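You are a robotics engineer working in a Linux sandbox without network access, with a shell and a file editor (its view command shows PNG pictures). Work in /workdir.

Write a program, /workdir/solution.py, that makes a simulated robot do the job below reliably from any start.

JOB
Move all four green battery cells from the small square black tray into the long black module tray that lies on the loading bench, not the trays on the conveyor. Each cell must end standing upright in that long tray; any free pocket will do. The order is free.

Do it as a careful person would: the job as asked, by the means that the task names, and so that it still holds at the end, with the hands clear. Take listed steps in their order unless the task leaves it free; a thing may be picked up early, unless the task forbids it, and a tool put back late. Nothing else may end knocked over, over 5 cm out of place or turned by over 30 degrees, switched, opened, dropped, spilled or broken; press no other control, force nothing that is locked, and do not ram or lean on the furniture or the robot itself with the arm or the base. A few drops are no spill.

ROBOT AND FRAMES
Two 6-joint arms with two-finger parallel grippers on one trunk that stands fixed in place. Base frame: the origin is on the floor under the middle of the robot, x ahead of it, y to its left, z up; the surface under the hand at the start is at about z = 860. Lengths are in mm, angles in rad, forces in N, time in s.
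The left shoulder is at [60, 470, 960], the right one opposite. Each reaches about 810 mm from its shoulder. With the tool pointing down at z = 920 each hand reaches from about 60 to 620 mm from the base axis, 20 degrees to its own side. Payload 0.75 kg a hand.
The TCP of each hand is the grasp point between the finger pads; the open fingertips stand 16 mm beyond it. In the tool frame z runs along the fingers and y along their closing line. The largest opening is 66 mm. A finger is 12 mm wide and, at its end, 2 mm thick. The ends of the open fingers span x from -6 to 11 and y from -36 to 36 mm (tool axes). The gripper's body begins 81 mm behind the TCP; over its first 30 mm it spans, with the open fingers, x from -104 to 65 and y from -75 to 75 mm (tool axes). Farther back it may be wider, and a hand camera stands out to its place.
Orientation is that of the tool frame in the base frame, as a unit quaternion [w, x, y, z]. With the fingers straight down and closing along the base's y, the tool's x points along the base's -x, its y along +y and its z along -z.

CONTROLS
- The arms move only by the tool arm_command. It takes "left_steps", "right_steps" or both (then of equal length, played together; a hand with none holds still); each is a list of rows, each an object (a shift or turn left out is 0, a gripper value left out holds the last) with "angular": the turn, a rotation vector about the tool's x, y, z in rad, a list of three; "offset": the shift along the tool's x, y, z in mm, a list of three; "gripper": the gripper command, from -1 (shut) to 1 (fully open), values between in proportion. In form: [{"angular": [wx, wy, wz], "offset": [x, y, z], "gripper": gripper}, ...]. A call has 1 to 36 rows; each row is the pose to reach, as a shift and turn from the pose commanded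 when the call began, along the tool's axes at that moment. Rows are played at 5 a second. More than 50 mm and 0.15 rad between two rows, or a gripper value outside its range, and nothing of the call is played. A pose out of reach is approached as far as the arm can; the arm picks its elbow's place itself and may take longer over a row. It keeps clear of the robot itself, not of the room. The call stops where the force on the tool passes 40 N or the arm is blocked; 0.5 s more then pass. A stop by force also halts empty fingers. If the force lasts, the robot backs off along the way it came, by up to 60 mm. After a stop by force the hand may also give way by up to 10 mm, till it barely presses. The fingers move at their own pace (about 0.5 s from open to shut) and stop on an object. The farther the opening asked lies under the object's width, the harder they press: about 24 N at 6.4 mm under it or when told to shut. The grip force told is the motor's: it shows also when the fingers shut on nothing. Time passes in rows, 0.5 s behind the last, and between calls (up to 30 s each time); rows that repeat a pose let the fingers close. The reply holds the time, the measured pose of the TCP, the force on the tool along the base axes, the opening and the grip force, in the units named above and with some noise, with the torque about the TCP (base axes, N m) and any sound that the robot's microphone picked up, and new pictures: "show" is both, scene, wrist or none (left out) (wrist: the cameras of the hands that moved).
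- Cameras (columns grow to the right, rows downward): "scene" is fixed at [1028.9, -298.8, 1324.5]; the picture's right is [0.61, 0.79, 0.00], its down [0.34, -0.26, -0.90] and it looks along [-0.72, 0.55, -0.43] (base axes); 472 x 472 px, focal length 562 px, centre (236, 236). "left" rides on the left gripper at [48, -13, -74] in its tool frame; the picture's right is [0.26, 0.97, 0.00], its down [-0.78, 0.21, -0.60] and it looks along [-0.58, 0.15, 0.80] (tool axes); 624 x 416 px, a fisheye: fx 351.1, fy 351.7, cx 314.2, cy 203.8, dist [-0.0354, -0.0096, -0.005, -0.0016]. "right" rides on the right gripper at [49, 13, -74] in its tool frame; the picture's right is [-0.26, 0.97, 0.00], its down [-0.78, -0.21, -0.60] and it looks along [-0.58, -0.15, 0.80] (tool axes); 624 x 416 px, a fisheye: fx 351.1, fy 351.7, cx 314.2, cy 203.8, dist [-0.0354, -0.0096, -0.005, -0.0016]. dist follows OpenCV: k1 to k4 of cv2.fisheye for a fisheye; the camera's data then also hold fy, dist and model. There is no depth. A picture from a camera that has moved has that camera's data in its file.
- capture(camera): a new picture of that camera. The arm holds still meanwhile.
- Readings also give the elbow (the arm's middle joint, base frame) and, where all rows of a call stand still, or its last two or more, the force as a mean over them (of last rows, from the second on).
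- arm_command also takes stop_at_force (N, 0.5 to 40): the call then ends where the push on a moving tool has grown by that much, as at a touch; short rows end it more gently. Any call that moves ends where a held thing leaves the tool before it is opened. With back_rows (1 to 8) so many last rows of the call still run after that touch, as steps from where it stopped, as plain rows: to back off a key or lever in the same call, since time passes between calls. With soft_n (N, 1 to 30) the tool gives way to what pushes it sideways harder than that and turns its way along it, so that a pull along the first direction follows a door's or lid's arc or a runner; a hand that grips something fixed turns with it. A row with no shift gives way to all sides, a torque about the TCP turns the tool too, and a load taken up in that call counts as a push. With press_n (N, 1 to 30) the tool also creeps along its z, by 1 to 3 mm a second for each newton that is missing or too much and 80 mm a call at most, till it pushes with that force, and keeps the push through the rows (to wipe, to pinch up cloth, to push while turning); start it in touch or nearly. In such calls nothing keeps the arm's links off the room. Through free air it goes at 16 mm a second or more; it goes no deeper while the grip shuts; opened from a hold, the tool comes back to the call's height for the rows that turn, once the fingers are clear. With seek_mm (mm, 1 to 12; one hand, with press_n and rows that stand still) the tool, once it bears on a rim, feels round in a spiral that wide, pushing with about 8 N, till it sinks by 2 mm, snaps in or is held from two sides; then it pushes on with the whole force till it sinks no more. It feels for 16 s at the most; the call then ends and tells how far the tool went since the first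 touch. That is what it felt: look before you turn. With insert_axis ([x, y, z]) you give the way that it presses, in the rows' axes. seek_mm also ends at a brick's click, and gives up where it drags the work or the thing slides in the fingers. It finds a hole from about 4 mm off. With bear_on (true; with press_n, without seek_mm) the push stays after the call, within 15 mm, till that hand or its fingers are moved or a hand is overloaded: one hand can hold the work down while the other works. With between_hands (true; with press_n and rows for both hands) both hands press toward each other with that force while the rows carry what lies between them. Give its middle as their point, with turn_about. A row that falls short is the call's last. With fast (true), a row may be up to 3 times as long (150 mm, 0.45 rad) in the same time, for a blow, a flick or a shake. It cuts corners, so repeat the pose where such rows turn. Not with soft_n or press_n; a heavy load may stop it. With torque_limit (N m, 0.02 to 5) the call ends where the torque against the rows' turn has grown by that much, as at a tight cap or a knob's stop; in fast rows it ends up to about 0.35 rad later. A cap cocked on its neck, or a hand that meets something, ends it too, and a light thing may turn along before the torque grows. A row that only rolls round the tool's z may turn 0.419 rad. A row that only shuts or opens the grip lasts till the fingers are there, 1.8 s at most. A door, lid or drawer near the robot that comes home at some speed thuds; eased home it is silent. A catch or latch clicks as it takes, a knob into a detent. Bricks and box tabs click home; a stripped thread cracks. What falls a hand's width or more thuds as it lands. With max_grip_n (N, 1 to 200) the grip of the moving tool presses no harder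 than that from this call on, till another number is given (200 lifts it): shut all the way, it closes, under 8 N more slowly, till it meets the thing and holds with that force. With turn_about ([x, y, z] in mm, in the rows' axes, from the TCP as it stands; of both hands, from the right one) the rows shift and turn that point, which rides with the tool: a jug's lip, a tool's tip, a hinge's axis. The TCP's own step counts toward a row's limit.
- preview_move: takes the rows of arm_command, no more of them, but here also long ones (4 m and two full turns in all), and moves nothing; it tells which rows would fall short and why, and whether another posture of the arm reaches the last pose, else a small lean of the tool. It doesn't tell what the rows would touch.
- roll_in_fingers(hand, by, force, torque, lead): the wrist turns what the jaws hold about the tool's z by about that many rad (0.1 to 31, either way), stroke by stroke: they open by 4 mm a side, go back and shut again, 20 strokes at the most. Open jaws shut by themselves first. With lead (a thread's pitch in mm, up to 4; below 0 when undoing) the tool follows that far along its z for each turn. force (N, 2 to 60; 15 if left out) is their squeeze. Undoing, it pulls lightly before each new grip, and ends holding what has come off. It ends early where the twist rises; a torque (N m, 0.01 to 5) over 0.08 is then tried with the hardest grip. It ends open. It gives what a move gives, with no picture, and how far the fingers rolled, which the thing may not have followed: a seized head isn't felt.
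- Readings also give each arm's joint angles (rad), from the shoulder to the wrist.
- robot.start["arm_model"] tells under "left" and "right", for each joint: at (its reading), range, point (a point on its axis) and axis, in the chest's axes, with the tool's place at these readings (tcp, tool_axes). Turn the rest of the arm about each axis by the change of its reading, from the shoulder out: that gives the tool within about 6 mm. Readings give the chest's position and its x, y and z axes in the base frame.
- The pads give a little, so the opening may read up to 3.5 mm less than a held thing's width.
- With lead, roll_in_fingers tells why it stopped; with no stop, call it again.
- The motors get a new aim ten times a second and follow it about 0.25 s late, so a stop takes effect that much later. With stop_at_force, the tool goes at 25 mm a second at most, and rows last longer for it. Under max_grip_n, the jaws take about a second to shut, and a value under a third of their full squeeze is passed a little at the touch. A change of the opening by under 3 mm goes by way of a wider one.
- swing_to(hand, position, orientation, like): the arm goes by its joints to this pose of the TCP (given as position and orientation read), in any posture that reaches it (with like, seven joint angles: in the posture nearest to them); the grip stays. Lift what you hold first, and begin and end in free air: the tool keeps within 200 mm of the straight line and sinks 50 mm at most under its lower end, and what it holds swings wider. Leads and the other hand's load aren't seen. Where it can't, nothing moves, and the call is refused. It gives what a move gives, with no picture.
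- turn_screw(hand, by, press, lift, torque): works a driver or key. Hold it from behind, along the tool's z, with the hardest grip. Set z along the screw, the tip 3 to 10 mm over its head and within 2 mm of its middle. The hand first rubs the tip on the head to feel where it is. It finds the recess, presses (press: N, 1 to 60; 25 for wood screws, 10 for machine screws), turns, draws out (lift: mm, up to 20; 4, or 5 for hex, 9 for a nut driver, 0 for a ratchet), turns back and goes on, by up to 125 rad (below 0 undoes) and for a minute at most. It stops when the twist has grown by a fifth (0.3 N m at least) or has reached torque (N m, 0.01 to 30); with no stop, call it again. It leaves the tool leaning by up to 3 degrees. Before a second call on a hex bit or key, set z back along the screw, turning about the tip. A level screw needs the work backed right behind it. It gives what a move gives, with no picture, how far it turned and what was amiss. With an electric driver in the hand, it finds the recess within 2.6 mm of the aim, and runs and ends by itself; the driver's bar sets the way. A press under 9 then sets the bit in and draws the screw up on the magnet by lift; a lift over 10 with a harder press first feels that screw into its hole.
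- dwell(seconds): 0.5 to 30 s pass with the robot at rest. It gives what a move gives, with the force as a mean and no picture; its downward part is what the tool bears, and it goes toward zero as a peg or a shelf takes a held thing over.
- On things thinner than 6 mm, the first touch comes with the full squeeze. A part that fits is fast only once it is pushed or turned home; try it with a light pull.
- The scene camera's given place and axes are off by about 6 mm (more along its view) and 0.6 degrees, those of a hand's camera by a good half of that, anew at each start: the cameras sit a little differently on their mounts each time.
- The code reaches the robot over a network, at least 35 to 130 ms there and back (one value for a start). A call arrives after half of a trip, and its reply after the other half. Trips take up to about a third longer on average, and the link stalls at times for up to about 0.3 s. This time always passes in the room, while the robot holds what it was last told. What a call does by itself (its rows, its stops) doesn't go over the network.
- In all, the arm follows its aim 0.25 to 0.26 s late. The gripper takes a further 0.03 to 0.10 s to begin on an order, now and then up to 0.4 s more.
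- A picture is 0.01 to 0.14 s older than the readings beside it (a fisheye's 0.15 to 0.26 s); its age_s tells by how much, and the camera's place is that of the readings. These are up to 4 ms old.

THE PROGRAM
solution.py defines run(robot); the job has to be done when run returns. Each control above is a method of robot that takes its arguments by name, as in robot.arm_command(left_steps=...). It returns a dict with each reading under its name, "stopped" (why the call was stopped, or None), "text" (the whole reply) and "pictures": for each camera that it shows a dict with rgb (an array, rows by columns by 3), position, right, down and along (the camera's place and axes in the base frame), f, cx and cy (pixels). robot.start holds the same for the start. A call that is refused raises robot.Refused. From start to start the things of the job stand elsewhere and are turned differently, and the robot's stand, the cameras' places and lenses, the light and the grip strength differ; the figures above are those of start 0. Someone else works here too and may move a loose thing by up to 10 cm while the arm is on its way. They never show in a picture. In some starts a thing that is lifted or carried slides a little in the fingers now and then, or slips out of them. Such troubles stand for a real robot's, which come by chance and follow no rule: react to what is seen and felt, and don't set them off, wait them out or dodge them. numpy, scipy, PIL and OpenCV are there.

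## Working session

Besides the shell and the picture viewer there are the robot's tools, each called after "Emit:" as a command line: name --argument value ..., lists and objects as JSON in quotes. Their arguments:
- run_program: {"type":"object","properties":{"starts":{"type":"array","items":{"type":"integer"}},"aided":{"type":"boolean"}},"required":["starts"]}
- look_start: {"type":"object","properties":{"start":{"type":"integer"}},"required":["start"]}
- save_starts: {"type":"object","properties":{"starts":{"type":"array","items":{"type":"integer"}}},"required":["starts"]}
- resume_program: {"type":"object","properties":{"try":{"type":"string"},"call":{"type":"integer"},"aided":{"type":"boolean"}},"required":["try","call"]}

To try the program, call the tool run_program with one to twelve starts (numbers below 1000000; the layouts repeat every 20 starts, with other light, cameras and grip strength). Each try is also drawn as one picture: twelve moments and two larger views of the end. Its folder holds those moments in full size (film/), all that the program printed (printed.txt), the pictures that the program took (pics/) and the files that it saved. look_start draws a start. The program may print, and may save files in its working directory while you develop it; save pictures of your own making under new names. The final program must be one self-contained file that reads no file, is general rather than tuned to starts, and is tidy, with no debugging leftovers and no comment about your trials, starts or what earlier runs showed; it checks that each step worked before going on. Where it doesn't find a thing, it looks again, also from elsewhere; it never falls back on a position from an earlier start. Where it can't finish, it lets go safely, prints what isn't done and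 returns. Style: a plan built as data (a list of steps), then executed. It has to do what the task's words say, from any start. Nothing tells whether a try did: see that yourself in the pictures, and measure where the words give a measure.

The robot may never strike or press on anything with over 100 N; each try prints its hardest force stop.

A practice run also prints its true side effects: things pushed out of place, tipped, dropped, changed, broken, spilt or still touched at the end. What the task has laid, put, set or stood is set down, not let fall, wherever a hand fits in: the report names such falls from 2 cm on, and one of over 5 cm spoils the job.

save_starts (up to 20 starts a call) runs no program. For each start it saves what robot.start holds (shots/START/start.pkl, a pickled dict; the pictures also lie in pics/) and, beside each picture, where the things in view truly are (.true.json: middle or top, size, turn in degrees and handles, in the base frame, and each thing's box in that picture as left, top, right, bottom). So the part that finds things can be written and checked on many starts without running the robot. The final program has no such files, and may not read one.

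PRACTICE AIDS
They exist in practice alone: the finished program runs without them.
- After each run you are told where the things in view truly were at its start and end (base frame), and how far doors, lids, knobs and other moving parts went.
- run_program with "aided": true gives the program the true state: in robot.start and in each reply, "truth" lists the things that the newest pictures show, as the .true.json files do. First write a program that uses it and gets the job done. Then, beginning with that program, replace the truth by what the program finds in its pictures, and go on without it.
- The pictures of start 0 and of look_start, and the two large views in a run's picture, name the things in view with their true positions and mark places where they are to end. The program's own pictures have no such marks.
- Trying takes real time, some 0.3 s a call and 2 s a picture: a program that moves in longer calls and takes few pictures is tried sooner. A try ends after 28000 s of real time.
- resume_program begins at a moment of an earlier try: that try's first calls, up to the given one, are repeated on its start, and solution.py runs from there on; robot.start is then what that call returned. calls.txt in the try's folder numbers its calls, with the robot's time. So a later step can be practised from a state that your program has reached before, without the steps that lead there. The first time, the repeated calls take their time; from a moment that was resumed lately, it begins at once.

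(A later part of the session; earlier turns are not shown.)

```bash
cd /workdir/dev; cat p5_job.py; cat dbg.py x_drop.py
```

```text
# ---------------------------------------------------------------- the job

@dataclass
class Step:
    action: str               # a method of Job
    place: np.ndarray = None  # roughly where, for the steps that need it


@dataclass
class Sighting:
    place: np.ndarray
    upright: bool
    done: bool
    distance: float  # from the camera


PICKING = [Step("grasp"), Step("lift")]
PLACING = [Step("carry"), Step("insert"), Step("release")]
SETTING_ASIDE = [Step("set_down"), Step("let_go")]


class Job:
    def __init__(self, robot):
        self.robot = robot
        self.arms = [Arm(robot, side) for side in ("left", "right")]
        self.arm = None     # the one at work
        self.view = None    # its latest
        self.trays = {}     # as last seen
        self.taken = []     # where cells have been seen since the last survey, or a pocket would not do
        self.hints = []     # where a cell has left the fingers, or wants a second look
        self.laid = []      # where a cell has been laid on the bare bench
        self.cell = None    # the one to be picked up
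        self.pocket = None  # the one it is to go into
        self.setbacks = 0   # since it was gripped
        self.placed = 0     # cells seen standing in the long tray
        self.finished = False

    # -- looking

    def look(self, arm=None, fresh=True):
        arm = arm or self.arm
        cam, pockets, patches = arm.level(arm.camera(fresh))
        self.view = View(cam, pockets, identify_trays(cam, pockets, patches, self.trays))
        self.trays.update(self.view.trays)
        if arm.held is not None:
            if not arm.gripping:
                raise Trouble("the cell has left the fingers")
            p, R = arm.pose
            expected = arm.held.carried(p, R)
            self.view.held = find_held_cell(cam, expected, p + R @ arm.pad, R, 0 if self.pocket is None else HIDDEN_Z)
            arm.held = self.view.held.carried(-p @ R, R.T)
        return self.view

    def see_held(self):
        held = self.look().held
        if not held.support:
            raise Trouble("the cell is not to be made out between the fingers")
        return held

    def look_at(self, place, z):
        """Looks from the height z, with the place in a part of the picture that the fingers and their load leave free."""
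        arm = self.arm
        yaw = arm.facing(place)
        slant, aside = (0.4, 0.0) if arm.held is None else (0.2, 30 * arm.outward)
        for lean in LEANS:
            back = (z + 75 - TRAY_TOP_Z) * np.tan(slant + 0.65 * lean) - 50
            p, R = at_height(place, z) + turn(yaw * UP) @ [-back, aside, 0], tool_axes(yaw, lean)
            if arm.posture(p, R) is not None:
                arm.travel(p, R)
                return self.look()
        raise Trouble(f"the {arm.side} arm cannot look at {place.round()}")

    def lookouts(self, sightings):
        """Places worth a look, the likeliest first."""
        def unexplained(place, within):
            return all(apart(place, sighting.place) > within for sighting in sightings)

        spots = green_spots(Camera(self.robot.capture(camera="scene")["pictures"]["scene"]))
        yield from self.hints[-1:]
        for spot in spots:
            if unexplained(spot, 60):
                yield np.mean([other for other in spots if apart(other, spot) < 200], 0)
        yield from (place for place in spots + thinned(self.taken + self.hints, 40) if unexplained(place, 45))
        if "square" in self.trays:
            yield self.trays["square"].middle
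        middle = self.trays["long"].middle[1] if "long" in self.trays else 0
        for y in (100, 300, 480, -100, -300, -480):
            for x in (330, 500, 650):
                yield np.array([x, middle + y, TRAY_TOP_Z])

    def survey(self):
        """Looks round till the long tray and all the cells are found."""
        sightings = []
        for place in self.lookouts(sightings):
            self.engage(self.arm_for([place]))
            try:
                view = self.look_at(place, LOOKOUT_Z)
            except Trouble as trouble:
                print(trouble)
                continue
            earlier = set(range(len(sightings)))
            for cell in view.cells:
                sighting = Sighting(cell.middle, cell.upright, view.seated(cell), apart(cell.middle, view.cam.p))
                same = min(earlier, key=lambda i: apart(sightings[i].place, cell.middle), default=None)
                if same is None or apart(sightings[same].place, cell.middle) > 35:
                    sightings.append(sighting)
                else:
                    earlier.remove(same)
                    sightings[same] = min(sightings[same], sighting, key=lambda other: other.distance)
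            if len(sightings) >= CELL_COUNT and "long" in self.trays:
                break
        return sightings

    # -- the arms' turns

    def arm_for(self, *targets):
        """The arm with the least reach to go to one place of each of the targets."""
        def stretch(arm):
            return max(apart(places, arm.shoulder).min() for places in targets) - 25 * (arm is self.arm)
        return min(self.arms, key=stretch)

    @staticmethod
    def park(arm):
        home = at_height(arm.shoulder + [240, 0, 0], LOOKOUT_Z)
        if length(arm.pose[0] - home) > 30:
            arm.travel(home, tool_axes(0.0, 0.0))

    def engage(self, arm):
        """Makes this the arm at work, with the other out of its way."""
        if arm is not self.arm:
            self.park(next(other for other in self.arms if other is not arm))
            self.arm = arm

    def measure_fingers(self):
        """Finds the fingertips against the bare bench, since the camera sits a little differently on each mount."""
        arm = self.arm
        for spot in arm.side_spots(TRAVEL_Z):
            arm.travel(spot, tool_axes(0.0, 0.0))
            cam, (p, R) = arm.camera(), arm.pose
            offset = find_finger_offset(cam.at((cam.p - p) @ R, R.T @ cam.R), arm.read("grip_width"))
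            if offset is not None:
                arm.finger_offset = offset
                break
        arm.fingers_measured = True

    # -- picking up

    def find(self, place):
        """Goes to the cell near this place with the arm that reaches best."""
        self.engage(self.arm_for([place], self.free_pockets(LEANS[-1], place)))
        self.arm.set_opening(FULL_OPENING)
        if not self.arm.fingers_measured:
            self.measure_fingers()
        view = self.look_at(place, TRAVEL_Z + 20)
        waiting = [cell for cell in view.cells if not view.seated(cell)]
        if not waiting:
            self.hints.append(place)
            raise Trouble(f"no cell to be moved is near {place.round()}")
        self.cell = min(waiting, key=lambda cell: apart(cell.middle, place))

    def standing_grip(self):
        """The tool's axes for a standing cell, leaning as little as the reach to it and to the long tray allows."""
        arm, point = self.arm, self.cell.grip_point
        for lean in LEANS:
            R = tool_axes(arm.facing(point), lean)
            pockets = at_height(self.free_pockets(lean, point)[:3], point[2])
            if arm.reaches(point - R @ arm.pad, R) and all(arm.reaches(p, tool_axes(arm.facing(p), lean)) for p in pockets):
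                return R
        raise Trouble(f"the {arm.side} arm cannot reach the cell at {point.round()}")

    def lying_grip(self):
        """The tool's axes for a lying cell, with its top ahead; a look along it tells which end that is.

        Where there is room the fingers lean back, so that leaning them forward will stand the cell up."""
        arm, middle = self.arm, self.cell.middle
        self.cell.axis *= np.sign(self.cell.axis @ heading(arm.facing(middle)))
        arm.travel(middle + 85 * UP - 75 * self.cell.axis * FLAT, tool_axes(bearing(self.cell.axis), 0.35))
        self.see_cell()
        if not shows_foot(self.view.cam, self.cell):
            self.cell.axis *= -1
        arm.set_opening(NARROW_OPENING)
        lean = LEAN_BACK if any(apart(middle, place) < 30 for place in self.laid) else 0.0
        for askew in (0.0, 0.25, -0.25):
            R = tool_axes(bearing(self.cell.axis) + askew, lean)
            if arm.posture(self.cell.grip_point - R @ arm.pad, R, elbow_spare=0.25) is not None:
                return R
        raise Trouble(f"the {arm.side} arm cannot reach the cell at {middle.round()}")

    def see_cell(self):
        """Finds the cell anew. Gives the point where it is to be gripped."""
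        cell = min(self.look().cells, key=lambda cell: apart(cell.middle, self.cell.middle), default=None)
        leeway = 20 if self.cell.upright else 45
        if cell is None or apart(cell.middle, self.cell.middle) > leeway or abs(cell.axis @ self.cell.axis) < 0.9:
            raise Trouble("the cell is no longer where it was")
        self.cell = Cell(cell.middle, cell.axis * np.sign(cell.axis @ self.cell.axis))
        return self.cell.grip_point

    def miss(self, point):
        """How far the pads' middle is from the point: ahead, aside and up."""
        p, R = self.arm.pose
        return np.abs((p + R @ self.arm.pad - point) @ turn(bearing(-R[:, 0]) * UP))

    def straddle_standing(self):
        """Comes down round the cell in stages, finding it anew at each."""
        arm, R, tolerance = self.arm, self.standing_grip(), np.array([1.5, 1.5, 4.0])
        arm.travel(self.cell.grip_point + 55 * UP - R @ arm.pad, R)
        for height in (12, 0, 0, 0):
            point = self.see_cell()
            if (self.miss(point) < tolerance).all():
                return
            arm.move(point + height * UP - R @ arm.pad, R, pace=8)
        if (self.miss(self.see_cell()) > 2 * tolerance).any():
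            raise Trouble("the fingers do not settle round the cell")

    def clearing_shift(self):
        """The shift to the side that keeps the fingers off the trays next to a cell lying on the bench."""
        along = self.cell.grip_point + np.array([[-10], [0], [10]]) * self.cell.axis
        across = unit(np.cross(self.cell.axis, UP))
        walls = [tray for tray in self.view.trays.values() if self.cell.middle[2] < TRAY_TOP_Z]
        return sum((-0.7 * side * np.clip(tray.margins(along + (NARROW_OPENING / 2 + 10) * side).min(1).max(), 0, 20)
                    for tray in walls for side in (across, -across)), np.zeros(3))

    def straddle_lying(self):
        """Feels down round the cell. Fingers that are stopped short sweep it toward their middle, for the next try."""
        arm, shift = self.arm, self.clearing_shift()
        R = self.lying_grip()
        arm.travel(self.cell.grip_point + shift + 55 * UP - R @ arm.pad, R)
        arm.move(self.see_cell() + shift + 28 * UP - R @ arm.pad, R, pace=8)
        for _ in range(2):
            point = self.see_cell() + shift
            if self.miss(point)[2] > 3:
                arm.touch_down(point - 2 * UP - R @ arm.pad, R)
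        if (self.miss(self.see_cell()) > [10, 15, 5]).any():
            arm.set_opening(2 * CELL_R)
            raise Trouble("the fingers do not settle round the cell")

    def grasp(self):
        if self.cell.upright:
            self.straddle_standing()
        else:
            self.straddle_lying()
        self.shut()

    def shut(self):
        arm = self.arm
        arm.set_opening(0)
        if not arm.gripping:
            raise Trouble("the fingers did not close on the cell")
        p, R = arm.pose
        held, between = self.cell.carried(-p @ R, R.T), np.array([1.0, 0.0, 1.0])  # the pads centre and align it
        arm.held, self.setbacks = Cell(arm.pad + (held.middle - arm.pad) * between, unit(held.axis * between)), 0
        self.taken = [place for place in self.taken if apart(place, self.cell.middle) > 35]

    def lift(self):
        arm = self.arm
        p, R = arm.pose
        if arm.place_of(arm.held.foot)[2] < TRAY_TOP_Z + 5:
            arm.move(p + 25 * UP, R, pace=4)
        arm.rise_clear()
        if self.see_held().foot[2] < TRAY_TOP_Z + 30:
            raise Trouble("the cell did not come up")

    # -- putting down

    def free_pockets(self, lean, leaving=None):
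        """The long tray's pockets that leave the fingers room, nearest first. leaving: a cell that is not in the way.

        The camera needs other pockets to go by: on both sides and, unless it leans to look ahead, before them."""
        tray = self.trays["long"]
        pockets = tray.pockets[(tray.margins(tray.pockets) > [45 if lean < 0.2 else 25, 70]).all(1)]
        for place in self.taken:
            if leaving is None or apart(place, leaving) > 35:
                pockets = pockets[apart(pockets, place) > CELL_SPACING]
        if not len(pockets):
            raise Trouble("the long tray has no room")
        return pockets[np.argsort(apart(pockets, self.arm.shoulder))]

    def pose_over(self, place, z, swivel=0.0, pitch=0.0):
        """The tool's pose that has the held cell's foot over the place at the height z, the cell upright or pitched forward."""
        arm = self.arm
        yaw = arm.facing(place) + swivel
        R = tool_axes(yaw, arm.held_lean - pitch)
        R = turn(np.cross(R @ arm.held.axis, np.cos(pitch) * UP + np.sin(pitch) * heading(yaw))) @ R
        return at_height(place, z) - R @ arm.held.foot, R

    def first_in_reach(self, pockets):
        return next((p for p in pockets[:5] if self.arm.posture(*self.pose_over(p, TRAY_TOP_Z + 35)) is not None), None)

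    def carry(self):
        """Takes the cell over a pocket that is seen to be free."""
        arm = self.arm
        if arm.crosswise:
            raise Trouble("the cell sits crosswise in the fingers")
        for _ in range(3):
            wanted = self.first_in_reach(self.free_pockets(arm.held_lean))
            if wanted is None:
                break
            view = self.look_at(wanted, TRAVEL_Z + 10)
            self.taken += [cell.middle for cell in view.cells]
            pockets = self.free_pockets(arm.held_lean)
            if "long" in view.trays:
                empty = cKDTree(view.pockets).query(pockets)[0] < 2
                self.pocket = self.first_in_reach(pockets[empty & (apart(pockets, wanted) < 70)])
                if self.pocket is not None:
                    arm.travel(*self.pose_over(self.pocket, TRAY_TOP_Z + 35))
                    return
        raise Trouble("no free pocket of the long tray is in sight and reach")

    def see_pocket(self):
        """Finds the pocket and the held cell anew. Gives the height of the cell's foot."""
        held = self.see_held()
        tray = self.trays["long"]
        matching = cKDTree(tray.pockets).query(self.view.pockets)[0] < 4
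        if matching.sum() < 6 or apart(tray.nearest(self.pocket), self.pocket) > 7:
            raise Trouble("the pocket is no longer where it was")
        self.pocket = tray.nearest(self.pocket)
        return held.foot[2]

    def insert(self):
        """Lowers the cell to the pocket's floor; where it misses the mouth, it starts over."""
        arm = self.arm
        z = self.see_pocket()
        if any(apart(cell.middle, self.pocket) < CELL_SPACING - 15 for cell in self.view.cells):
            raise Trouble("another cell is too near the pocket")
        for _ in range(8):
            if z > TRAY_TOP_Z - 5:
                arm.move(*self.pose_over(self.pocket, TRAY_TOP_Z + 13), pace=5)
                self.see_pocket()
            aim = at_height(self.pocket, FLOOR_Z) - AIM_SHORT * heading(arm.facing(self.pocket))
            arm.feel_down(arm.held.foot, aim, TRAY_TOP_Z + 1)
            z = self.see_pocket()
            if z < FLOOR_Z + 2:
                return
        raise Trouble("the cell does not go into the pocket")

    def release(self):
        """Lets go, rises and sees that the cell stands in its pocket."""
        pocket, self.pocket, self.arm.held = self.pocket, None, None
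        self.taken.append(pocket)
        self.arm.set_opening(NARROW_OPENING)
        view = self.look_at(pocket, TRAVEL_Z + 10)
        if not any(view.seated(cell) and apart(cell.foot, pocket) < 15 for cell in view.cells):
            raise Trouble("the cell is not seen standing in its pocket")
        self.placed += 1

    # -- setting aside

    def bare_spot(self, swivel, pitch):
        """A place on the bench with room for the held cell and for the hand to lean either way over it."""
        arm = self.arm
        for spot in arm.side_spots(BENCH_Z):
            room = grid(np.arange(-130, 171, 5.0), np.arange(-50, 51, 5.0), [0])
            room = spot + room @ turn((arm.facing(spot) + swivel) * UP).T
            if (arm.posture(*self.pose_over(spot, BENCH_Z, swivel, pitch)) is None
                    or any(tray.covers(room, 25).any() for tray in self.trays.values())):
                continue
            evenness = np.array([self.look_at(half.mean(0), LOOKOUT_Z).evenness(room) for half in np.array_split(room, 2)])
            if (evenness > 0).any(0).mean() > 0.5 and (evenness < 0).any(0).mean() < 0.02:
                return spot
        raise Trouble("no bare part of the bench is in reach")

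    def set_down(self):
        """Brings the held cell close over the bare bench: upright if the hand can lean that far, else lying."""
        arm = self.arm
        swivel = 1.4 * arm.outward  # keeps the wrist bent
        pitch = 0.0 if arm.held_lean < LEAN_MOST else np.pi / 2
        spot = next((place for place in self.laid if apart(place, arm.pose[0]) < 45), None)
        if spot is None:
            spot = self.bare_spot(swivel, pitch)
        arm.travel(*self.pose_over(spot, BENCH_Z + 60, swivel, pitch))
        self.look()
        arm.move(*self.pose_over(spot, BENCH_Z + (45 if pitch else 36), swivel, pitch), pace=5)
        if pitch:
            self.laid.append(arm.place_of(arm.held.middle))

    def let_go(self):
        """Lowers the held cell till something bears it, opens the fingers and rises."""
        arm = self.arm
        for _ in range(4):
            (p, R), z = arm.pose, arm.place_of(arm.held.foot)[2]
            arm.touch_down(p - (z - BENCH_Z + 15) * UP, R)
            if arm.pose[0][2] > p[2] - 3:
                break
        self.hints.append(arm.place_of(arm.held.middle))
        arm.held = None
        arm.set_opening(FULL_OPENING)
        arm.rise_clear()

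    # -- planning and running

    def plan(self):
        """The steps that are left."""
        arm = self.arm
        if arm is not None and arm.held is not None:
            return [Step("lift")] + (SETTING_ASIDE if arm.crosswise or self.setbacks > 2 else PLACING)
        sightings = self.survey()
        self.taken = [sighting.place for sighting in sightings]
        self.placed = sum(sighting.done for sighting in sightings)
        waiting = [sighting for sighting in sightings if not sighting.done and "long" in self.trays]
        waiting.sort(key=lambda sighting: (not sighting.upright, -self.arm.outward * sighting.place[1]))
        return [step for sighting in waiting
                for step in [Step("find", sighting.place)] + PICKING + (PLACING if sighting.upright else SETTING_ASIDE)]

    def execute(self, steps):
        for step in steps:
            getattr(self, step.action)(*([] if step.place is None else [step.place]))

    def recover(self):
        """After a trouble: a pocket that was tried is left alone, and an empty hand opens and rises."""
        arm, self.setbacks = self.arm, self.setbacks + 1
        if self.pocket is not None:
            self.taken.append(self.pocket)
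            self.pocket = None
        if arm is not None and (arm.held is None or not arm.gripping):
            if arm.held is not None:
                self.hints.append(arm.pose[0])
            arm.held = None
            arm.set_opening(max(arm.read("grip_width"), NARROW_OPENING))
            arm.rise_clear()

    def attempt(self, action, *arguments):
        """Whether the action went through; if not, its trouble is printed."""
        try:
            action(*arguments)
        except (Trouble, self.robot.Refused) as trouble:
            print(f"Trouble: {trouble}")
            return False
        return True

    def work(self):
        """One round: plans and, if anything is left to do, does it."""
        self.recover()
        steps = self.plan()
        self.finished = not steps
        self.execute(steps)

    def run(self):
        for arm in self.arms:
            self.look(arm, fresh=False)
        for _ in range(ROUNDS):
            if self.attempt(self.work) and self.finished:
                break
        self.attempt(self.recover)
        for step in SETTING_ASIDE:
            if self.arm is not None and self.arm.held is not None:
                self.attempt(self.execute, [step])
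        for arm in self.arms:
            self.attempt(self.park, arm)
        if self.finished and self.placed >= CELL_COUNT:
            print(f"All {CELL_COUNT} cells stand in the long tray.")
        else:
            print(f"Not done: only {self.placed} of the {CELL_COUNT} cells were last seen standing in the long tray.")


def run(robot):
    Job(robot).run()
# development wrapper: logging only
import pickle as _pk, time as _t, os as _os
np.set_printoptions(suppress=True,linewidth=220,precision=1)
class _Rec:
    def __init__(s,robot): s._r=robot; s.start=robot.start; s.Refused=robot.Refused; s.log=[]
    def __getattr__(s,n):
        def f(**k):
            r=getattr(s._r,n)(**k); s.log.append((n,k,r)); return r
        return f
_F=open('trace.txt','w') if _os.path.exists('printed.txt') else None
def _p(*a): print(*a,file=_F,flush=True)
def _wrap(cls,name,after=None,before=None):
    f=getattr(cls,name)
    def g(self,*a,**k):
        if before: before(self,*a,**k)
        try: r=f(self,*a,**k)
        except Trouble as e:
            if name in ('execute','plan'): _p('!! TROUBLE',e)
            raise
        if after: after(self,r,*a,**k)
        return r
    setattr(cls,name,g)
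def _mv(s,r,p,R,pace=25,**k): _p('  move #%d'%len(s.robot.log),s.side[0],'t',s.reply['time_s'],p,'err',s.pose[0]-p,'rot',np.degrees(rotvec_of(s.pose[1]@R.T)),'lean %.0f'%np.degrees(np.arccos(-R[2,2].clip(-1,1))),'F',s.read('wrist_force'))
def _lk(s,v,arm=None,fresh=True):
    a=arm or s.arm
    _p('  look #%d'%len(s.robot.log),a.side[0],len(v.pockets),{k:t.middle[:2].round().tolist() for k,t in v.trays.items()},'rise %.1f'%a.rise,np.degrees(rotvec_of(a.droop)),*(['held',a.held.middle-a.pad,np.degrees(a.held.axis[:2]),'%.2f'%a.held.support] if a.held is not None else []))
    s.robot.views.append((len(s.robot.log),a.side,v.cam.p,v.cam.R,a.pose,a.finger_offset,v.trays,v.held))
_fc=find_cells
def find_cells(*a):
    r=_fc(*a); _p('    cells',*['%s %.2f/%.2f;'%(c.middle,c.axis[2],c.support) for c in r]); return r
_wrap(Arm,'move',_mv); _wrap(Job,'look',_lk)
def _nd(s,r,point,shift):
    j=s.robot.job
    f=s.place_of(point)-(at_height(j.pocket,TRAY_TOP_Z) if s.held is not None and j.pocket is not None else 0)
    T=turn(s.facing(s.pose[0])*UP)
    _p('   nudge #%d'%len(s.robot.log),shift@T,'->',f@T,'Fz',s.read('wrist_force')[2])
_wrap(Arm,'nudge',_nd)
_wrap(Arm,'touch_down',lambda s,r,p,R:_p('  touch #%d'%len(s.robot.log),p,'err',s.pose[0]-p,'rot',np.degrees(rotvec_of(s.pose[1]@R.T)),'F',s.read('wrist_force'),s.reply['stopped']))
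_wrap(Job,'see_pocket',lambda s,r:_p('    foot',(s.view.held.foot-at_height(s.pocket,TRAY_TOP_Z))@turn(s.arm.facing(s.arm.pose[0])*UP)))
_wrap(Job,'measure_fingers',lambda s,r:_p('  fingers',s.arm.side,s.arm.finger_offset))
for _n in ['find','grasp','lift','carry','insert','release','survey','execute','plan']+[n for n in ['set_down','let_go','lying_grip'] if hasattr(Job,n)]:
    _wrap(Job,_n,before=(lambda n:lambda s,*a,**k:_p(n.upper(),*(a if n=='find' else [])))(_n))
_T0=_t.time()
def _dump(rec):
    import cv2 as _c
    log=[(n,k,{**r,'pictures':{c:{**p,'rgb':_c.imencode('.png',p['rgb'])[1]} for c,p in (r.get('pictures') or {}).items()}}) for n,k,r in rec.log]
    V=[(n,s,p,R,po,fo,{k:(t_.yaw,t_.pockets) for k,t_ in tr.items()},(h.middle,h.axis) if h else None) for n,s,p,R,po,fo,tr,h in rec.views]
    _pk.dump((rec.start,log,V),open('log.pkl','wb')); _p('real %.0f cpu %.0f'%(_t.time()-_T0,_t.process_time()))
def run(robot):
    rec=_Rec(robot); rec.views=[]
    try: rec.job=Job(rec); rec.job.run()
    finally: _dump(rec)

_lift=Job.lift
def _lift2(s):
    _lift(s)
    if getattr(s,'dropped',0): return
    s.dropped=1; arm=s.arm
    rng=np.random.default_rng(int(abs(s.robot.start['left_wrist_force'][0]*1000+s.robot.start['right_position'][1]*77)))
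    p,R=arm.pose; goal=at_height(s.free_pockets(arm.held_lean)[0],p[2]); part=rng.uniform(0.15,1.0)
    arm.travel(p+part*(goal-p),R); _p('TEST DROP at',arm.pose[0],part)
    arm.set_opening(24); s.robot.dwell(seconds=1); raise Trouble('test drop')
Job.lift=_lift2
_it=shows_foot
def shows_foot(*a):
    r=_it(*a); _p('   is_top',not r); return r
_wrap(Job,'clearing_shift',lambda s,r:_p('   shift',r))

_ev=View.evenness
def _ev2(s,p):
    r=_ev(s,p); _p('   even',(r>0).mean(),(r<0).mean()); return r
View.evenness=_ev2
```

```bash
cd /workdir/dev; cat p2_trays.py p3_cells.py; ls /workdir; ls /workdir/runs 2>/dev/null | tail -20; cat tr.sh
```

```text
# ---------------------------------------------------------------- seeing trays

def find_pockets(cam):
    """Centres of the empty pockets in view: dark discs of the right size at tray height."""
    footprint = cam.on_level(grid(*(np.linspace(0, n - 1, 12) for n in cam.size)), THROAT_Z)[:, :2]
    reach = min(2.2 * (cam.p[2] - THROAT_Z), 420.0)
    low, high = np.maximum(footprint.min(0), cam.p[:2] - reach), np.minimum(footprint.max(0), cam.p[:2] + reach)
    if (high - low).min() < 40:
        return np.zeros((0, 3))
    step = 1.3
    xs, ys = np.meshgrid(np.arange(low[0], high[0], step), np.arange(low[1], high[1], step), indexing="ij")
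    level = np.dstack([xs, ys, np.full_like(xs, THROAT_Z)])
    pixels = cam.project(level).astype(np.float32)
    plan_view = cv2.remap(cam.shade, pixels, None, cv2.INTER_LINEAR)

    radius = np.hypot(*np.mgrid[-9:10, -9:10]) * step
    weight = (radius < POCKET_R + 2) / (radius < POCKET_R + 2).sum()
    disc = np.tanh((radius - POCKET_R + 0.4) / 0.9)
    disc -= (disc * weight).sum()
    disc /= np.sqrt((disc ** 2 * weight).sum())

    def smear(image, kernel):
        return cv2.filter2D(image.astype(np.float32), -1, kernel.astype(np.float32))

    variance = smear(plan_view ** 2, weight) - smear(plan_view, weight) ** 2
    match = smear(plan_view, weight * disc) / np.sqrt(np.maximum(variance, 0) + 0.002)
    match[smear(cam.inside(pixels), weight) < 0.99] = 0
    centres = level[(match == cv2.dilate(match, np.ones((11, 11)))) & (match > 0.42)]
    return fit_rims(cam, centres) if len(centres) else centres


def fit_rims(cam, centres):
    """Shifts each centre to the middle of the rim round it, and drops those without a round rim."""
    spokes, radii = heading(np.arange(32) * np.pi / 16), np.arange(6.0, 12.1, 0.2)
    design = spokes + UP
    centres = centres.copy()
    for _ in range(2):
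        profile = cam.sample(cam.shade, cam.project(centres[:, None, None] + spokes[:, None] * radii[:, None]))
        rim = radii[ndimage.gaussian_filter1d(profile, 2, axis=2, order=1, mode="nearest").argmax(2)]
        weight = np.ones_like(rim)
        for _ in range(4):
            circle = np.linalg.solve(design.T @ (weight[..., None] * design), ((weight * rim) @ design)[..., None])[..., 0]
            weight = 1 / (1 + ((rim - circle @ design.T) / 0.5) ** 2)
        centres += circle * FLAT
    return centres[weight.mean(1) > 0.58]


HOPS = np.array([(2, 0), (-2, 0), (0, 2), (0, -2)] + [(rows, side) for rows in (1, -1, 3, -3) for side in (1, -1)])


def link_pockets(pockets):
    """Groups pockets into patches of lattice: (members, their (half row, column) numbers, yaw)."""
    if len(pockets) < 8:
        return []
    xy = pockets[:, :2]
    tree = cKDTree(xy)
    steps = xy[tree.query(xy, 2)[1][:, 1]] - xy
    free, patches = set(range(len(xy))), []
    for seed in np.argsort([-len(near) for near in tree.query_ball_point(xy, 45)]):
        along = steps[seed]
        if seed not in free or not 0.78 < length(along) / ROW_PITCH < 1.22:
            continue
        across = np.array([-along[1], along[0]]) * COLUMN_PITCH / ROW_PITCH
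        numbers, queue = {seed: np.zeros(2, int)}, [seed]
        for here in queue:
            for hop, miss, there in zip(HOPS, *tree.query(xy[here] + HOPS @ [along / 2, across])):
                if miss < 4.2 and there in free and there not in numbers:
                    numbers[there] = numbers[here] + hop
                    queue.append(there)
        if len(queue) >= 8:
            free -= set(queue)
            patches.append((np.array(queue), np.array(list(numbers.values())), bearing(along)))
    return patches


def lattice(pose, numbers):
    """Places of the sites with these (half row, column) numbers in a lattice at pose (x, y, yaw)."""
    axes = np.array([heading(pose[2]) * ROW_PITCH / 2, heading(pose[2] + np.pi / 2) * COLUMN_PITCH])
    return at_height(pose, THROAT_Z) + np.asarray(numbers) @ axes


def level_camera(cam, pivot, doubt):
    """Corrects the camera's tilt (about pivot) and height so that the pockets form true lattices.

    doubt, up to 1, tells how far the given pose may be off.
    Gives the camera, the pockets and the patches as (pose, numbers); without patches the camera is unchanged."""
    guess = cam

    def posed(x):
        tilt = turn(x[:3] * FLAT)
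        return guess.at(pivot + tilt @ (guess.p - pivot) + x[2] * UP, tilt @ guess.R)

    def misses(x):
        sites = [lattice(pose, numbers) for (_, numbers, _), pose in zip(patches, x[3:].reshape(-1, 3))]
        return ((posed(x).project(np.vstack(sites)) - pixels[linked]) * trust).ravel()

    for _ in range(3):
        pockets = find_pockets(cam)
        patches = link_pockets(pockets)
        if not patches:
            return guess, pockets, []
        pixels, linked = cam.project(pockets), np.concatenate([members for members, _, _ in patches])
        trust = np.sqrt(length(pockets[linked] - cam.p) / 200)[:, None]
        start = [0, 0, 0] + [v for members, _, yaw in patches for v in (*pockets[members[0], :2], yaw)]
        best = robust_fit(misses, start, [0.1 * doubt, 0.1 * doubt, 15 * doubt] + [1e5] * 3 * len(patches), (50, 10, 2, 0.8, 0.4))
        before, cam = cam, posed(best)
        if length(rotvec_of(cam.R @ before.R.T)) < 0.02 and abs(cam.p[2] - before.p[2]) < 5:
            break
    pockets, good = cam.on_level(pixels, THROAT_Z), []
    for (members, numbers, _), pose in zip(patches, best[3:].reshape(-1, 3)):
        fits = apart(lattice(pose, numbers), pockets[members]) < 1.2
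        if fits.sum() >= 8 and fits.mean() > 0.7:
            good.append((pose, numbers[fits]))
    return (cam if good else guess), pockets, good


def pocket_numbers(kind):
    """(half row, column) numbers of a tray's pockets, counted from its first."""
    row, column = grid(range(ROWS), range(COLUMNS[kind])).T
    return np.column_stack([2 * row + column % 2, column])


@dataclass
class Tray:
    kind: str
    yaw: float
    pockets: np.ndarray

    @property
    def middle(self):
        return self.pockets.mean(0)

    def margins(self, points):
        """How far the points lie within the tray's long sides and within its ends."""
        return np.array(TRAY_SIZE[self.kind]) / 2 - np.abs((points - self.middle) @ turn(self.yaw * UP))[..., :2]

    def covers(self, point, beyond=0.0):
        return self.margins(point).min(-1) > -beyond

    def nearest(self, point):
        return self.pockets[apart(self.pockets, point).argmin()]


def pocket_evidence(cam, pockets, sites):
    """For each site: 1 where a pocket is seen, -1 where there is plainly none, less where the picture hardly tells."""
    spokes = heading(np.arange(12) * np.pi / 6)
    bore, rim = (cam.project(sites[:, None] + radius * spokes) for radius in (6.0, POCKET_R + 2))
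    near_cell = cv2.dilate(cam.green.astype(np.uint8), np.ones((15, 15)))
    in_view = (cam.clear(rim) & ~cam.pick(near_cell, rim)).all(1) & (apart(sites, cam.p) < 2 * (cam.p[2] - THROAT_Z))
    flat = np.median(cam.sample(cam.shade, rim), 1) - np.median(cam.sample(cam.shade, bore), 1) < 0.1
    miss = cKDTree(pockets).query(sites)[0]
    return np.select([miss < 2, (4 < miss) & (miss < 13), in_view & flat], [1.0, -1.0, -1.0], 0.0)


def identify_trays(cam, pockets, patches, known):
    """Tells which tray each patch belongs to and where that tray ends. Where the picture leaves it open, known decides."""
    trays = {}
    for pose, numbers in sorted(patches, key=lambda patch: (np.ptp(patch[1][:, 1]) < COLUMNS["square"], -len(patch[1]))):
        if any(tray.covers(lattice(pose, numbers)).mean() > 0.5 for tray in trays.values()):
            continue
        low, high = numbers.min(0) - [18, 22], numbers.max(0) + [19, 23]
        sites = lattice(pose, grid(range(low[0], high[0]), range(low[1], high[1])))
        evidence = pocket_evidence(cam, pockets, sites)
        for other in trays.values():
            evidence[other.covers(sites, POCKET_R)] = -1
        penalty = np.where(evidence > 0, -0.15, -evidence).reshape(high - low)
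        penalty[tuple((numbers - low).T)] = -2
        choices = []
        for kind in sorted(set(COLUMNS) - set(trays)):
            window = pocket_numbers(kind)
            firsts = grid(*(range(a - 2, b + 3) for a, b in zip(numbers.max(0) - window.max(0), numbers.min(0))))
            windows = firsts[firsts.sum(1) % 2 == 0][:, None] + window
            if len(windows):
                middles = lattice(pose, windows.mean(1))
                drift = (apart(middles, known[kind].middle) if kind in known
                         else 60 + 0.03 * apart(middles, lattice(pose, numbers.mean(0))))
                cost = 2 * len(numbers) + penalty[tuple(np.moveaxis(windows - low, 2, 0))].sum(1) + np.minimum(drift, 150) / 30
                choices.append((cost.min(), Tray(kind, pose[2], lattice(pose, windows[cost.argmin()]))))
        choices.sort(key=lambda choice: choice[0])
        if choices and choices[0][0] < 8 + len(numbers) / 4 and (len(choices) == 1 or choices[1][0] > choices[0][0] + 1.5):
            trays[choices[0][1].kind] = choices[0][1]
    return trays


# ---------------------------------------------------------------- seeing cells

@dataclass
class Cell:
    """One cell, or an array of guesses at one. The axis points from its foot to its top."""
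    middle: np.ndarray
    axis: np.ndarray
    support: float = 0.0  # the share of its outline that the picture bears out

    @property
    def foot(self):
        return self.middle - self.axis * CELL_LENGTH / 2

    @property
    def top(self):
        return self.middle + self.axis * CELL_LENGTH / 2

    @property
    def grip_point(self):
        return self.top - self.axis * GRIP_DEPTH + (0 if self.upright else 2) * UP  # the fingertips stay off the ground

    @property
    def upright(self):
        return self.axis[2] > np.cos(0.2)

    def carried(self, p, R):
        """This cell, given in the frame (p, R), in the frame that those are given in."""
        return Cell(p + self.middle @ R.T, self.axis @ R.T, self.support)

    def surface(self, eye, spots, floor, radius=CELL_R):
        """Points on the side, none of them under the height floor. spots holds (along, around):
        along goes from -1 (foot) to 1, around from -1 to 1 over the part that faces the eye."""
        middle, axis = self.middle[..., None, :], self.axis[..., None, :]
        along = np.maximum(spots[:, 0] * CELL_LENGTH / 2, (floor - middle[..., 2]) / np.maximum(axis[..., 2], 0.01))
        out = eye - middle
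        out = out - axis * (out * axis).sum(-1, keepdims=True)
        angle = (spots[:, 1] * np.arccos(np.minimum(CELL_R / length(out), 0.9)))[..., None]
        normal = np.cos(angle) * unit(out) + np.sin(angle) * np.cross(axis, unit(out))
        return middle + axis * along[..., None] + radius * normal

    def hull(self):
        across = unit(np.cross(self.axis, [0.6, 0.5, 0.1]))
        rim = turn(self.axis * np.arange(12)[:, None] * np.pi / 6) @ across * CELL_R
        return np.vstack([self.foot + rim, self.top + rim])


SIDES = grid(np.linspace(-0.93, 0.93, 16), [-1.0, 1.0])
ARCS = grid([-1.0, 1.0], np.linspace(-0.85, 0.85, 14))
CAP_RIM = grid([1.0], np.concatenate([np.linspace(1.1, 2.1, 9), -np.linspace(1.1, 2.1, 9)]))


def best_guess(cam, green, guesses, floor):
    """Of the guesses, the one that is most green within its outline and least just outside, and that score.

    What lies under the height floor is taken as hidden in a pocket."""
    def share(points):
        pixels = cam.project(points)
        seen = cam.clear(pixels)
        return (cam.pick(green, pixels) & seen).sum(-1) / (seen.sum(-1) + 3)

    within = guesses.surface(cam.p, grid(np.linspace(-0.92, 0.92, 9), [-0.6, 0, 0.6]), floor + 3)
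    outside = np.concatenate([guesses.surface(cam.p, SIDES[::3], floor, CELL_R + 2.5),
                              guesses.surface(cam.p, ARCS[1::3] * [1.12, 1], floor - 4)], -2)
    score = share(within) - 0.7 * share(outside)
    best = score.argmax()
    return Cell(guesses.middle[best], guesses.axis[best]), score[best]


def trace_outline(cam, cell, floor, reach):
    """For the outline's spots in view: the spot, its outward normal in the picture, the nearest edge, whether there is one."""
    sides = SIDES[cell.middle[2] + SIDES[:, 0] * cell.axis[2] * CELL_LENGTH / 2 > floor + 3]
    cap = CAP_RIM if unit(cam.p - cell.top) @ cell.axis > 0.25 else CAP_RIM[:0]
    spots = np.vstack([sides, ARCS, cap])
    on_side, on_arc, on_cap = np.repeat(np.eye(3, dtype=bool), [len(sides), len(ARCS), len(cap)], 1)
    points = cell.surface(cam.p, spots, floor)
    pixels = cam.project(points)
    ahead = cam.project(cell.surface(cam.p, spots + 0.01 * np.column_stack([on_side, ~on_side]), floor)) - pixels
    beyond = np.where(on_arc[:, None], points + spots[:, :1] * cell.axis, cell.surface(cam.p, spots, floor, CELL_R + 1))
    normals = unit(ahead[:, ::-1] * [1, -1])
    normals *= np.sign(((cam.project(beyond) - pixels) * normals).sum(1))[:, None]

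    steps = np.arange(-reach - 2, reach + 2, 0.25)
    lines = pixels[:, None] + normals[:, None] * steps[:, None]
    profile = np.where(on_cap[:, None], cam.sample(cam.grey, lines) / 3, cam.sample(cam.lime, lines))
    fall = -4 * ndimage.gaussian_filter1d(profile, 3, axis=1, order=1, mode="nearest")
    crests = fall * (fall == ndimage.maximum_filter1d(fall, 5, axis=1)) * (np.abs(steps) <= reach)
    edge = np.arange(len(spots)), (crests / (1 + (steps / reach) ** 2)).argmax(1)
    found = crests[edge] > 4
    seen = cam.clear(pixels) & (found | ~on_cap)
    return spots[seen], normals[seen], lines[edge][seen], found[seen]


def fit_cell(cam, guess, floor, slack):
    """Fits the guess to the picture's edges. slack: how far its middle (x, y, z) and its axis may plausibly be off."""
    frame = unit(np.cross(guess.axis, [0.6, 0.5, 0.1]))
    frame = np.array([frame, np.cross(guess.axis, frame)])
    scale = cam.f[0] / length(guess.middle - cam.p)

    def posed(x):
        return Cell(guess.middle + x[:3], unit(guess.axis + x[3:] @ frame))

    def misses(x):
        return ((cam.project(posed(x).surface(cam.p, spots, floor)) - edges) * normals).sum(1)

    x = np.zeros(5)
    for reach in (4.0, 2.5, 1.2, 0.7):
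        spots, normals, edges, found = trace_outline(cam, posed(x), floor, max(reach * scale, 2.0))
        if found.sum() < 12:
            return Cell(guess.middle, guess.axis)
        x = robust_fit(lambda x: misses(x)[found], x, [*slack, slack[-1]], [max(0.3 * reach * scale, 0.5)])
    cell = posed(x)
    cell.support = (found & (np.abs(misses(x)) < max(0.45 * scale, 1.0))).sum() / (len(found) + 6)
    return cell


def find_cells(cam, trays, held):
    """The cells in view other than the held one: in pockets, standing free or lying."""
    explained, cells = np.zeros_like(cam.hidden), []
    cam = copy.copy(cam)
    cam.hidden = cam.hidden.copy()
    if held is not None:
        cam.cover(cam.hidden, held.hull(), 5)
    for _ in range(2 * CELL_COUNT):
        rest = cv2.morphologyEx((cam.green & (cam.hidden + explained == 0)).astype(np.uint8), cv2.MORPH_OPEN, np.ones((3, 3)))
        count, labels, stats, _ = cv2.connectedComponentsWithStats(rest)
        if count < 2 or stats[1:, cv2.CC_STAT_AREA].max() < 50:
            break
        blob = labels == 1 + stats[1:, cv2.CC_STAT_AREA].argmax()
        cell = explain_blob(cam, blob, trays)
        if cell is None:
            explained[blob] = 1
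        else:
            cells.append(cell)
            cam.cover(explained, cell.hull(), 3)
            cam.cover(cam.hidden, cell.hull(), 1)
    return cells


def explain_blob(cam, blob, trays):
    """The cell that best accounts for a green blob, or None."""
    def scatter(mask, z):
        pixels = np.argwhere(mask)[:, ::-1]
        return cam.on_level(pixels[np.linspace(0, len(pixels) - 1, 70).astype(int)], z)

    def upright(places, level):
        return Cell(at_height(places, level + CELL_LENGTH / 2), np.tile(UP, (len(places), 1)))

    def socketed(places):
        guess, score = best_guess(cam, blob, upright(places, FLOOR_Z), HIDDEN_Z)
        return fit_cell(cam, guess, HIDDEN_Z, [10, 10, 0.05, 0.01]) if score > 0.35 else guess

    def loose(guesses, yaws, slack):
        guess, _ = best_guess(cam, whole, guesses, 0)
        moves = grid(np.arange(-6, 7, 2.0), np.arange(-6, 7, 2.0), yaws)
        guess, score = best_guess(cam, whole, Cell(guess.middle + moves * FLAT, turn(moves[:, 2:] * UP) @ guess.axis), 0)
        away = unit((guess.middle - cam.p) * FLAT) if guess.upright else guess.axis
        fits = [fit_cell(cam, Cell(guess.middle + slide * away, guess.axis), 0, slack) for slide in (0, 6, -5) if score > 0.35]
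        return max(fits, key=lambda fit: fit.support, default=guess)

    def standing(level):
        return loose(upright(np.vstack([scatter(whole, level + z) for z in (25, 38, 52)]), level), [0], [10, 10, 0.2, 0.03])

    def lying(level):
        middles = scatter(whole, level + CELL_R)
        axes = heading(bearing(middles.mean(0) - cam.p) + np.linspace(-1.47, 1.47, 15))
        guesses = Cell(np.repeat(middles, len(axes), 0), np.tile(axes, (len(middles), 1)))
        return loose(guesses, np.linspace(-0.2, 0.2, 7), [10, 10, 5, 0.15])

    if apart(scatter(blob, TRAY_TOP_Z), cam.p).min() > 3.0 * (cam.p[2] - TRAY_TOP_Z):
        return None
    for tray in trays.values():
        cell = socketed(tray.pockets)
        if cell.support > 0.55 and apart(tray.nearest(cell.foot), cell.foot) < 3.5:
            return cell
    sunk = socketed(np.vstack([scatter(blob, FLOOR_Z + z) for z in (25, 38, 52)]))
    whole = ndimage.binary_propagation(blob, mask=cam.greenish)
    on_bench = [cell for cell in (standing(BENCH_Z), lying(BENCH_Z)) if not any(tray.covers(cell.middle) for tray in trays.values())]
    best = max([sunk, standing(TRAY_TOP_Z), lying(TRAY_TOP_Z)] + on_bench, key=lambda cell: cell.support + 0.05 * (cell is sunk))
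    return best if best.support > (0.45 if best is sunk else 0.57) else None


def find_held_cell(cam, expected, pad, R, floor):
    """The cell between the fingers, searched for round the expected one; failing that, the expected one, without support.

    pad and R are the pads' middle and the tool's axes."""
    cam = copy.copy(cam)
    cam.hidden = np.zeros_like(cam.hidden)
    slack = [5, 5, 5, 0.15]
    cell = fit_cell(cam, expected, floor, slack)
    if cell.support < 0.8:
        tilt, slide, shift = grid(np.arange(-0.6, 0.61, 0.1), np.arange(-45, 15, 3.0), np.arange(-9, 10, 3.0)).T
        axes = turn(tilt[:, None] * R[:, 1]) @ expected.axis
        middles = pad + axes * slide[:, None] + np.cross(axes, R[:, 1]) * shift[:, None]
        guesses = [best_guess(cam, cam.greenish, Cell(middles, axes), floor)[0]]
        guesses += [Cell(pad + slide * expected.axis, expected.axis) for slide in np.arange(-38, 12, 6.0)]
        other = max((fit_cell(cam, guess, floor, slack) for guess in guesses), key=lambda fit: fit.support)
        if other.support > cell.support + 0.03:
            cell = other
    return cell if cell.support > 0.45 else Cell(expected.middle, expected.axis)


def shows_foot(cam, cell):
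    """Whether the end of a lying cell that is taken for its foot is that: the foot has a green rim, the top a pale one."""
    def tint(points):
        pixels = cam.project(points)
        return (cam.sample(cam.lime, pixels) / (cam.sample(cam.grey, pixels) + 10)).mean(-1)

    across = unit(np.cross(cell.axis, UP))
    lower_half = heading(np.linspace(0, -np.pi, 15))[:, :2] @ [across, np.cross(across, cell.axis)]
    faces = cell.foot + grid(np.arange(-12, 24, 0.7), [-1, 0, 1]) @ [cell.axis, across]
    rim, within, beyond = (tint(faces[:, None] + radius * lower_half) for radius in (CELL_R - 1.2, CELL_R / 2, CELL_R + 2))
    side = tint(cell.surface(cam.p, grid(np.linspace(-0.5, 0.7, 7), [-0.6, -0.3, 0.3, 0.6]), 0))
    return (rim - np.maximum(within, beyond)).max() > 0.52 * (side - np.median(beyond))


def green_spots(cam):
    """Rough places on the bench of all that is green in a far view."""
    count, _, stats, centres = cv2.connectedComponentsWithStats(cam.green.astype(np.uint8))
    places = cam.on_level(centres[1:], TRAY_TOP_Z + 25)
    areas = stats[1:, cv2.CC_STAT_AREA] * (length(places - cam.p) / cam.f[0]) ** 2
    on_bench = (places[:, 0] > 100) & (places[:, 0] < 780) & (np.abs(places[:, 1]) < 650)
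    return list(places[on_bench & (areas > 6 * CELL_R * CELL_R / 3)])


def find_finger_offset(cam, opening):
    """Where the fingers truly are, against their drawing, from the tips' corners on a light ground; or None.

    cam is posed in the tool's frame."""
    corners, pixels = [], []
    for side in (-1, 1):
        corner = TIP_CORNER + [0, side * opening / 2, 0]
        centre = cam.project(corner)
        outward = unit(cam.project(corner + [1.0, -0.5 * side, 0.6]) - centre)
        window = centre + grid(*[np.arange(-32, 32, 0.5)] * 2)
        window = window[length(window - centre) < 32]
        grey = cam.sample(cam.grey, window)
        ahead, (dark, light) = (window - centre) @ outward, np.percentile(grey, [3, 70])
        finger = grey < (dark + light) / 2
        if light < 1.8 * dark + 20 or ahead[finger].max() > 25:
            return None
        tip = window[finger][ahead[finger].argmax()]
        if not 0.1 < finger[length(window - tip) < 10].mean() < 0.35:
            return None
        corners.append(corner)
        pixels.append(tip + outward)

    def misses(offset):
        return (cam.project(corners + offset) - pixels).ravel()

    offset = robust_fit(misses, np.zeros(3), [10] * 3, (50, 50))
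    return offset if np.abs(misses(offset)).max() < 2.5 and length(offset) < 10 else None


__pycache__
dev
dev_v1
pics
runs
shots
solution.py
start0
013_start4
013_start9
014_start11
014_start2
014_start3
014_start4
014_start6
014_start9
015_start10
015_start13
015_start2
015_start3
015_start4
015_start7
015_start8
015_start9
016_start12
016_start14
016_start3
016_start9
#!/bin/bash
# tr.sh RUNDIR before after : context round troubles
grep -v "nudge" /workdir/runs/$1/trace.txt | cut -c1-190 | grep -B$2 -A$3 -m${4:-2} TROUBLE
```

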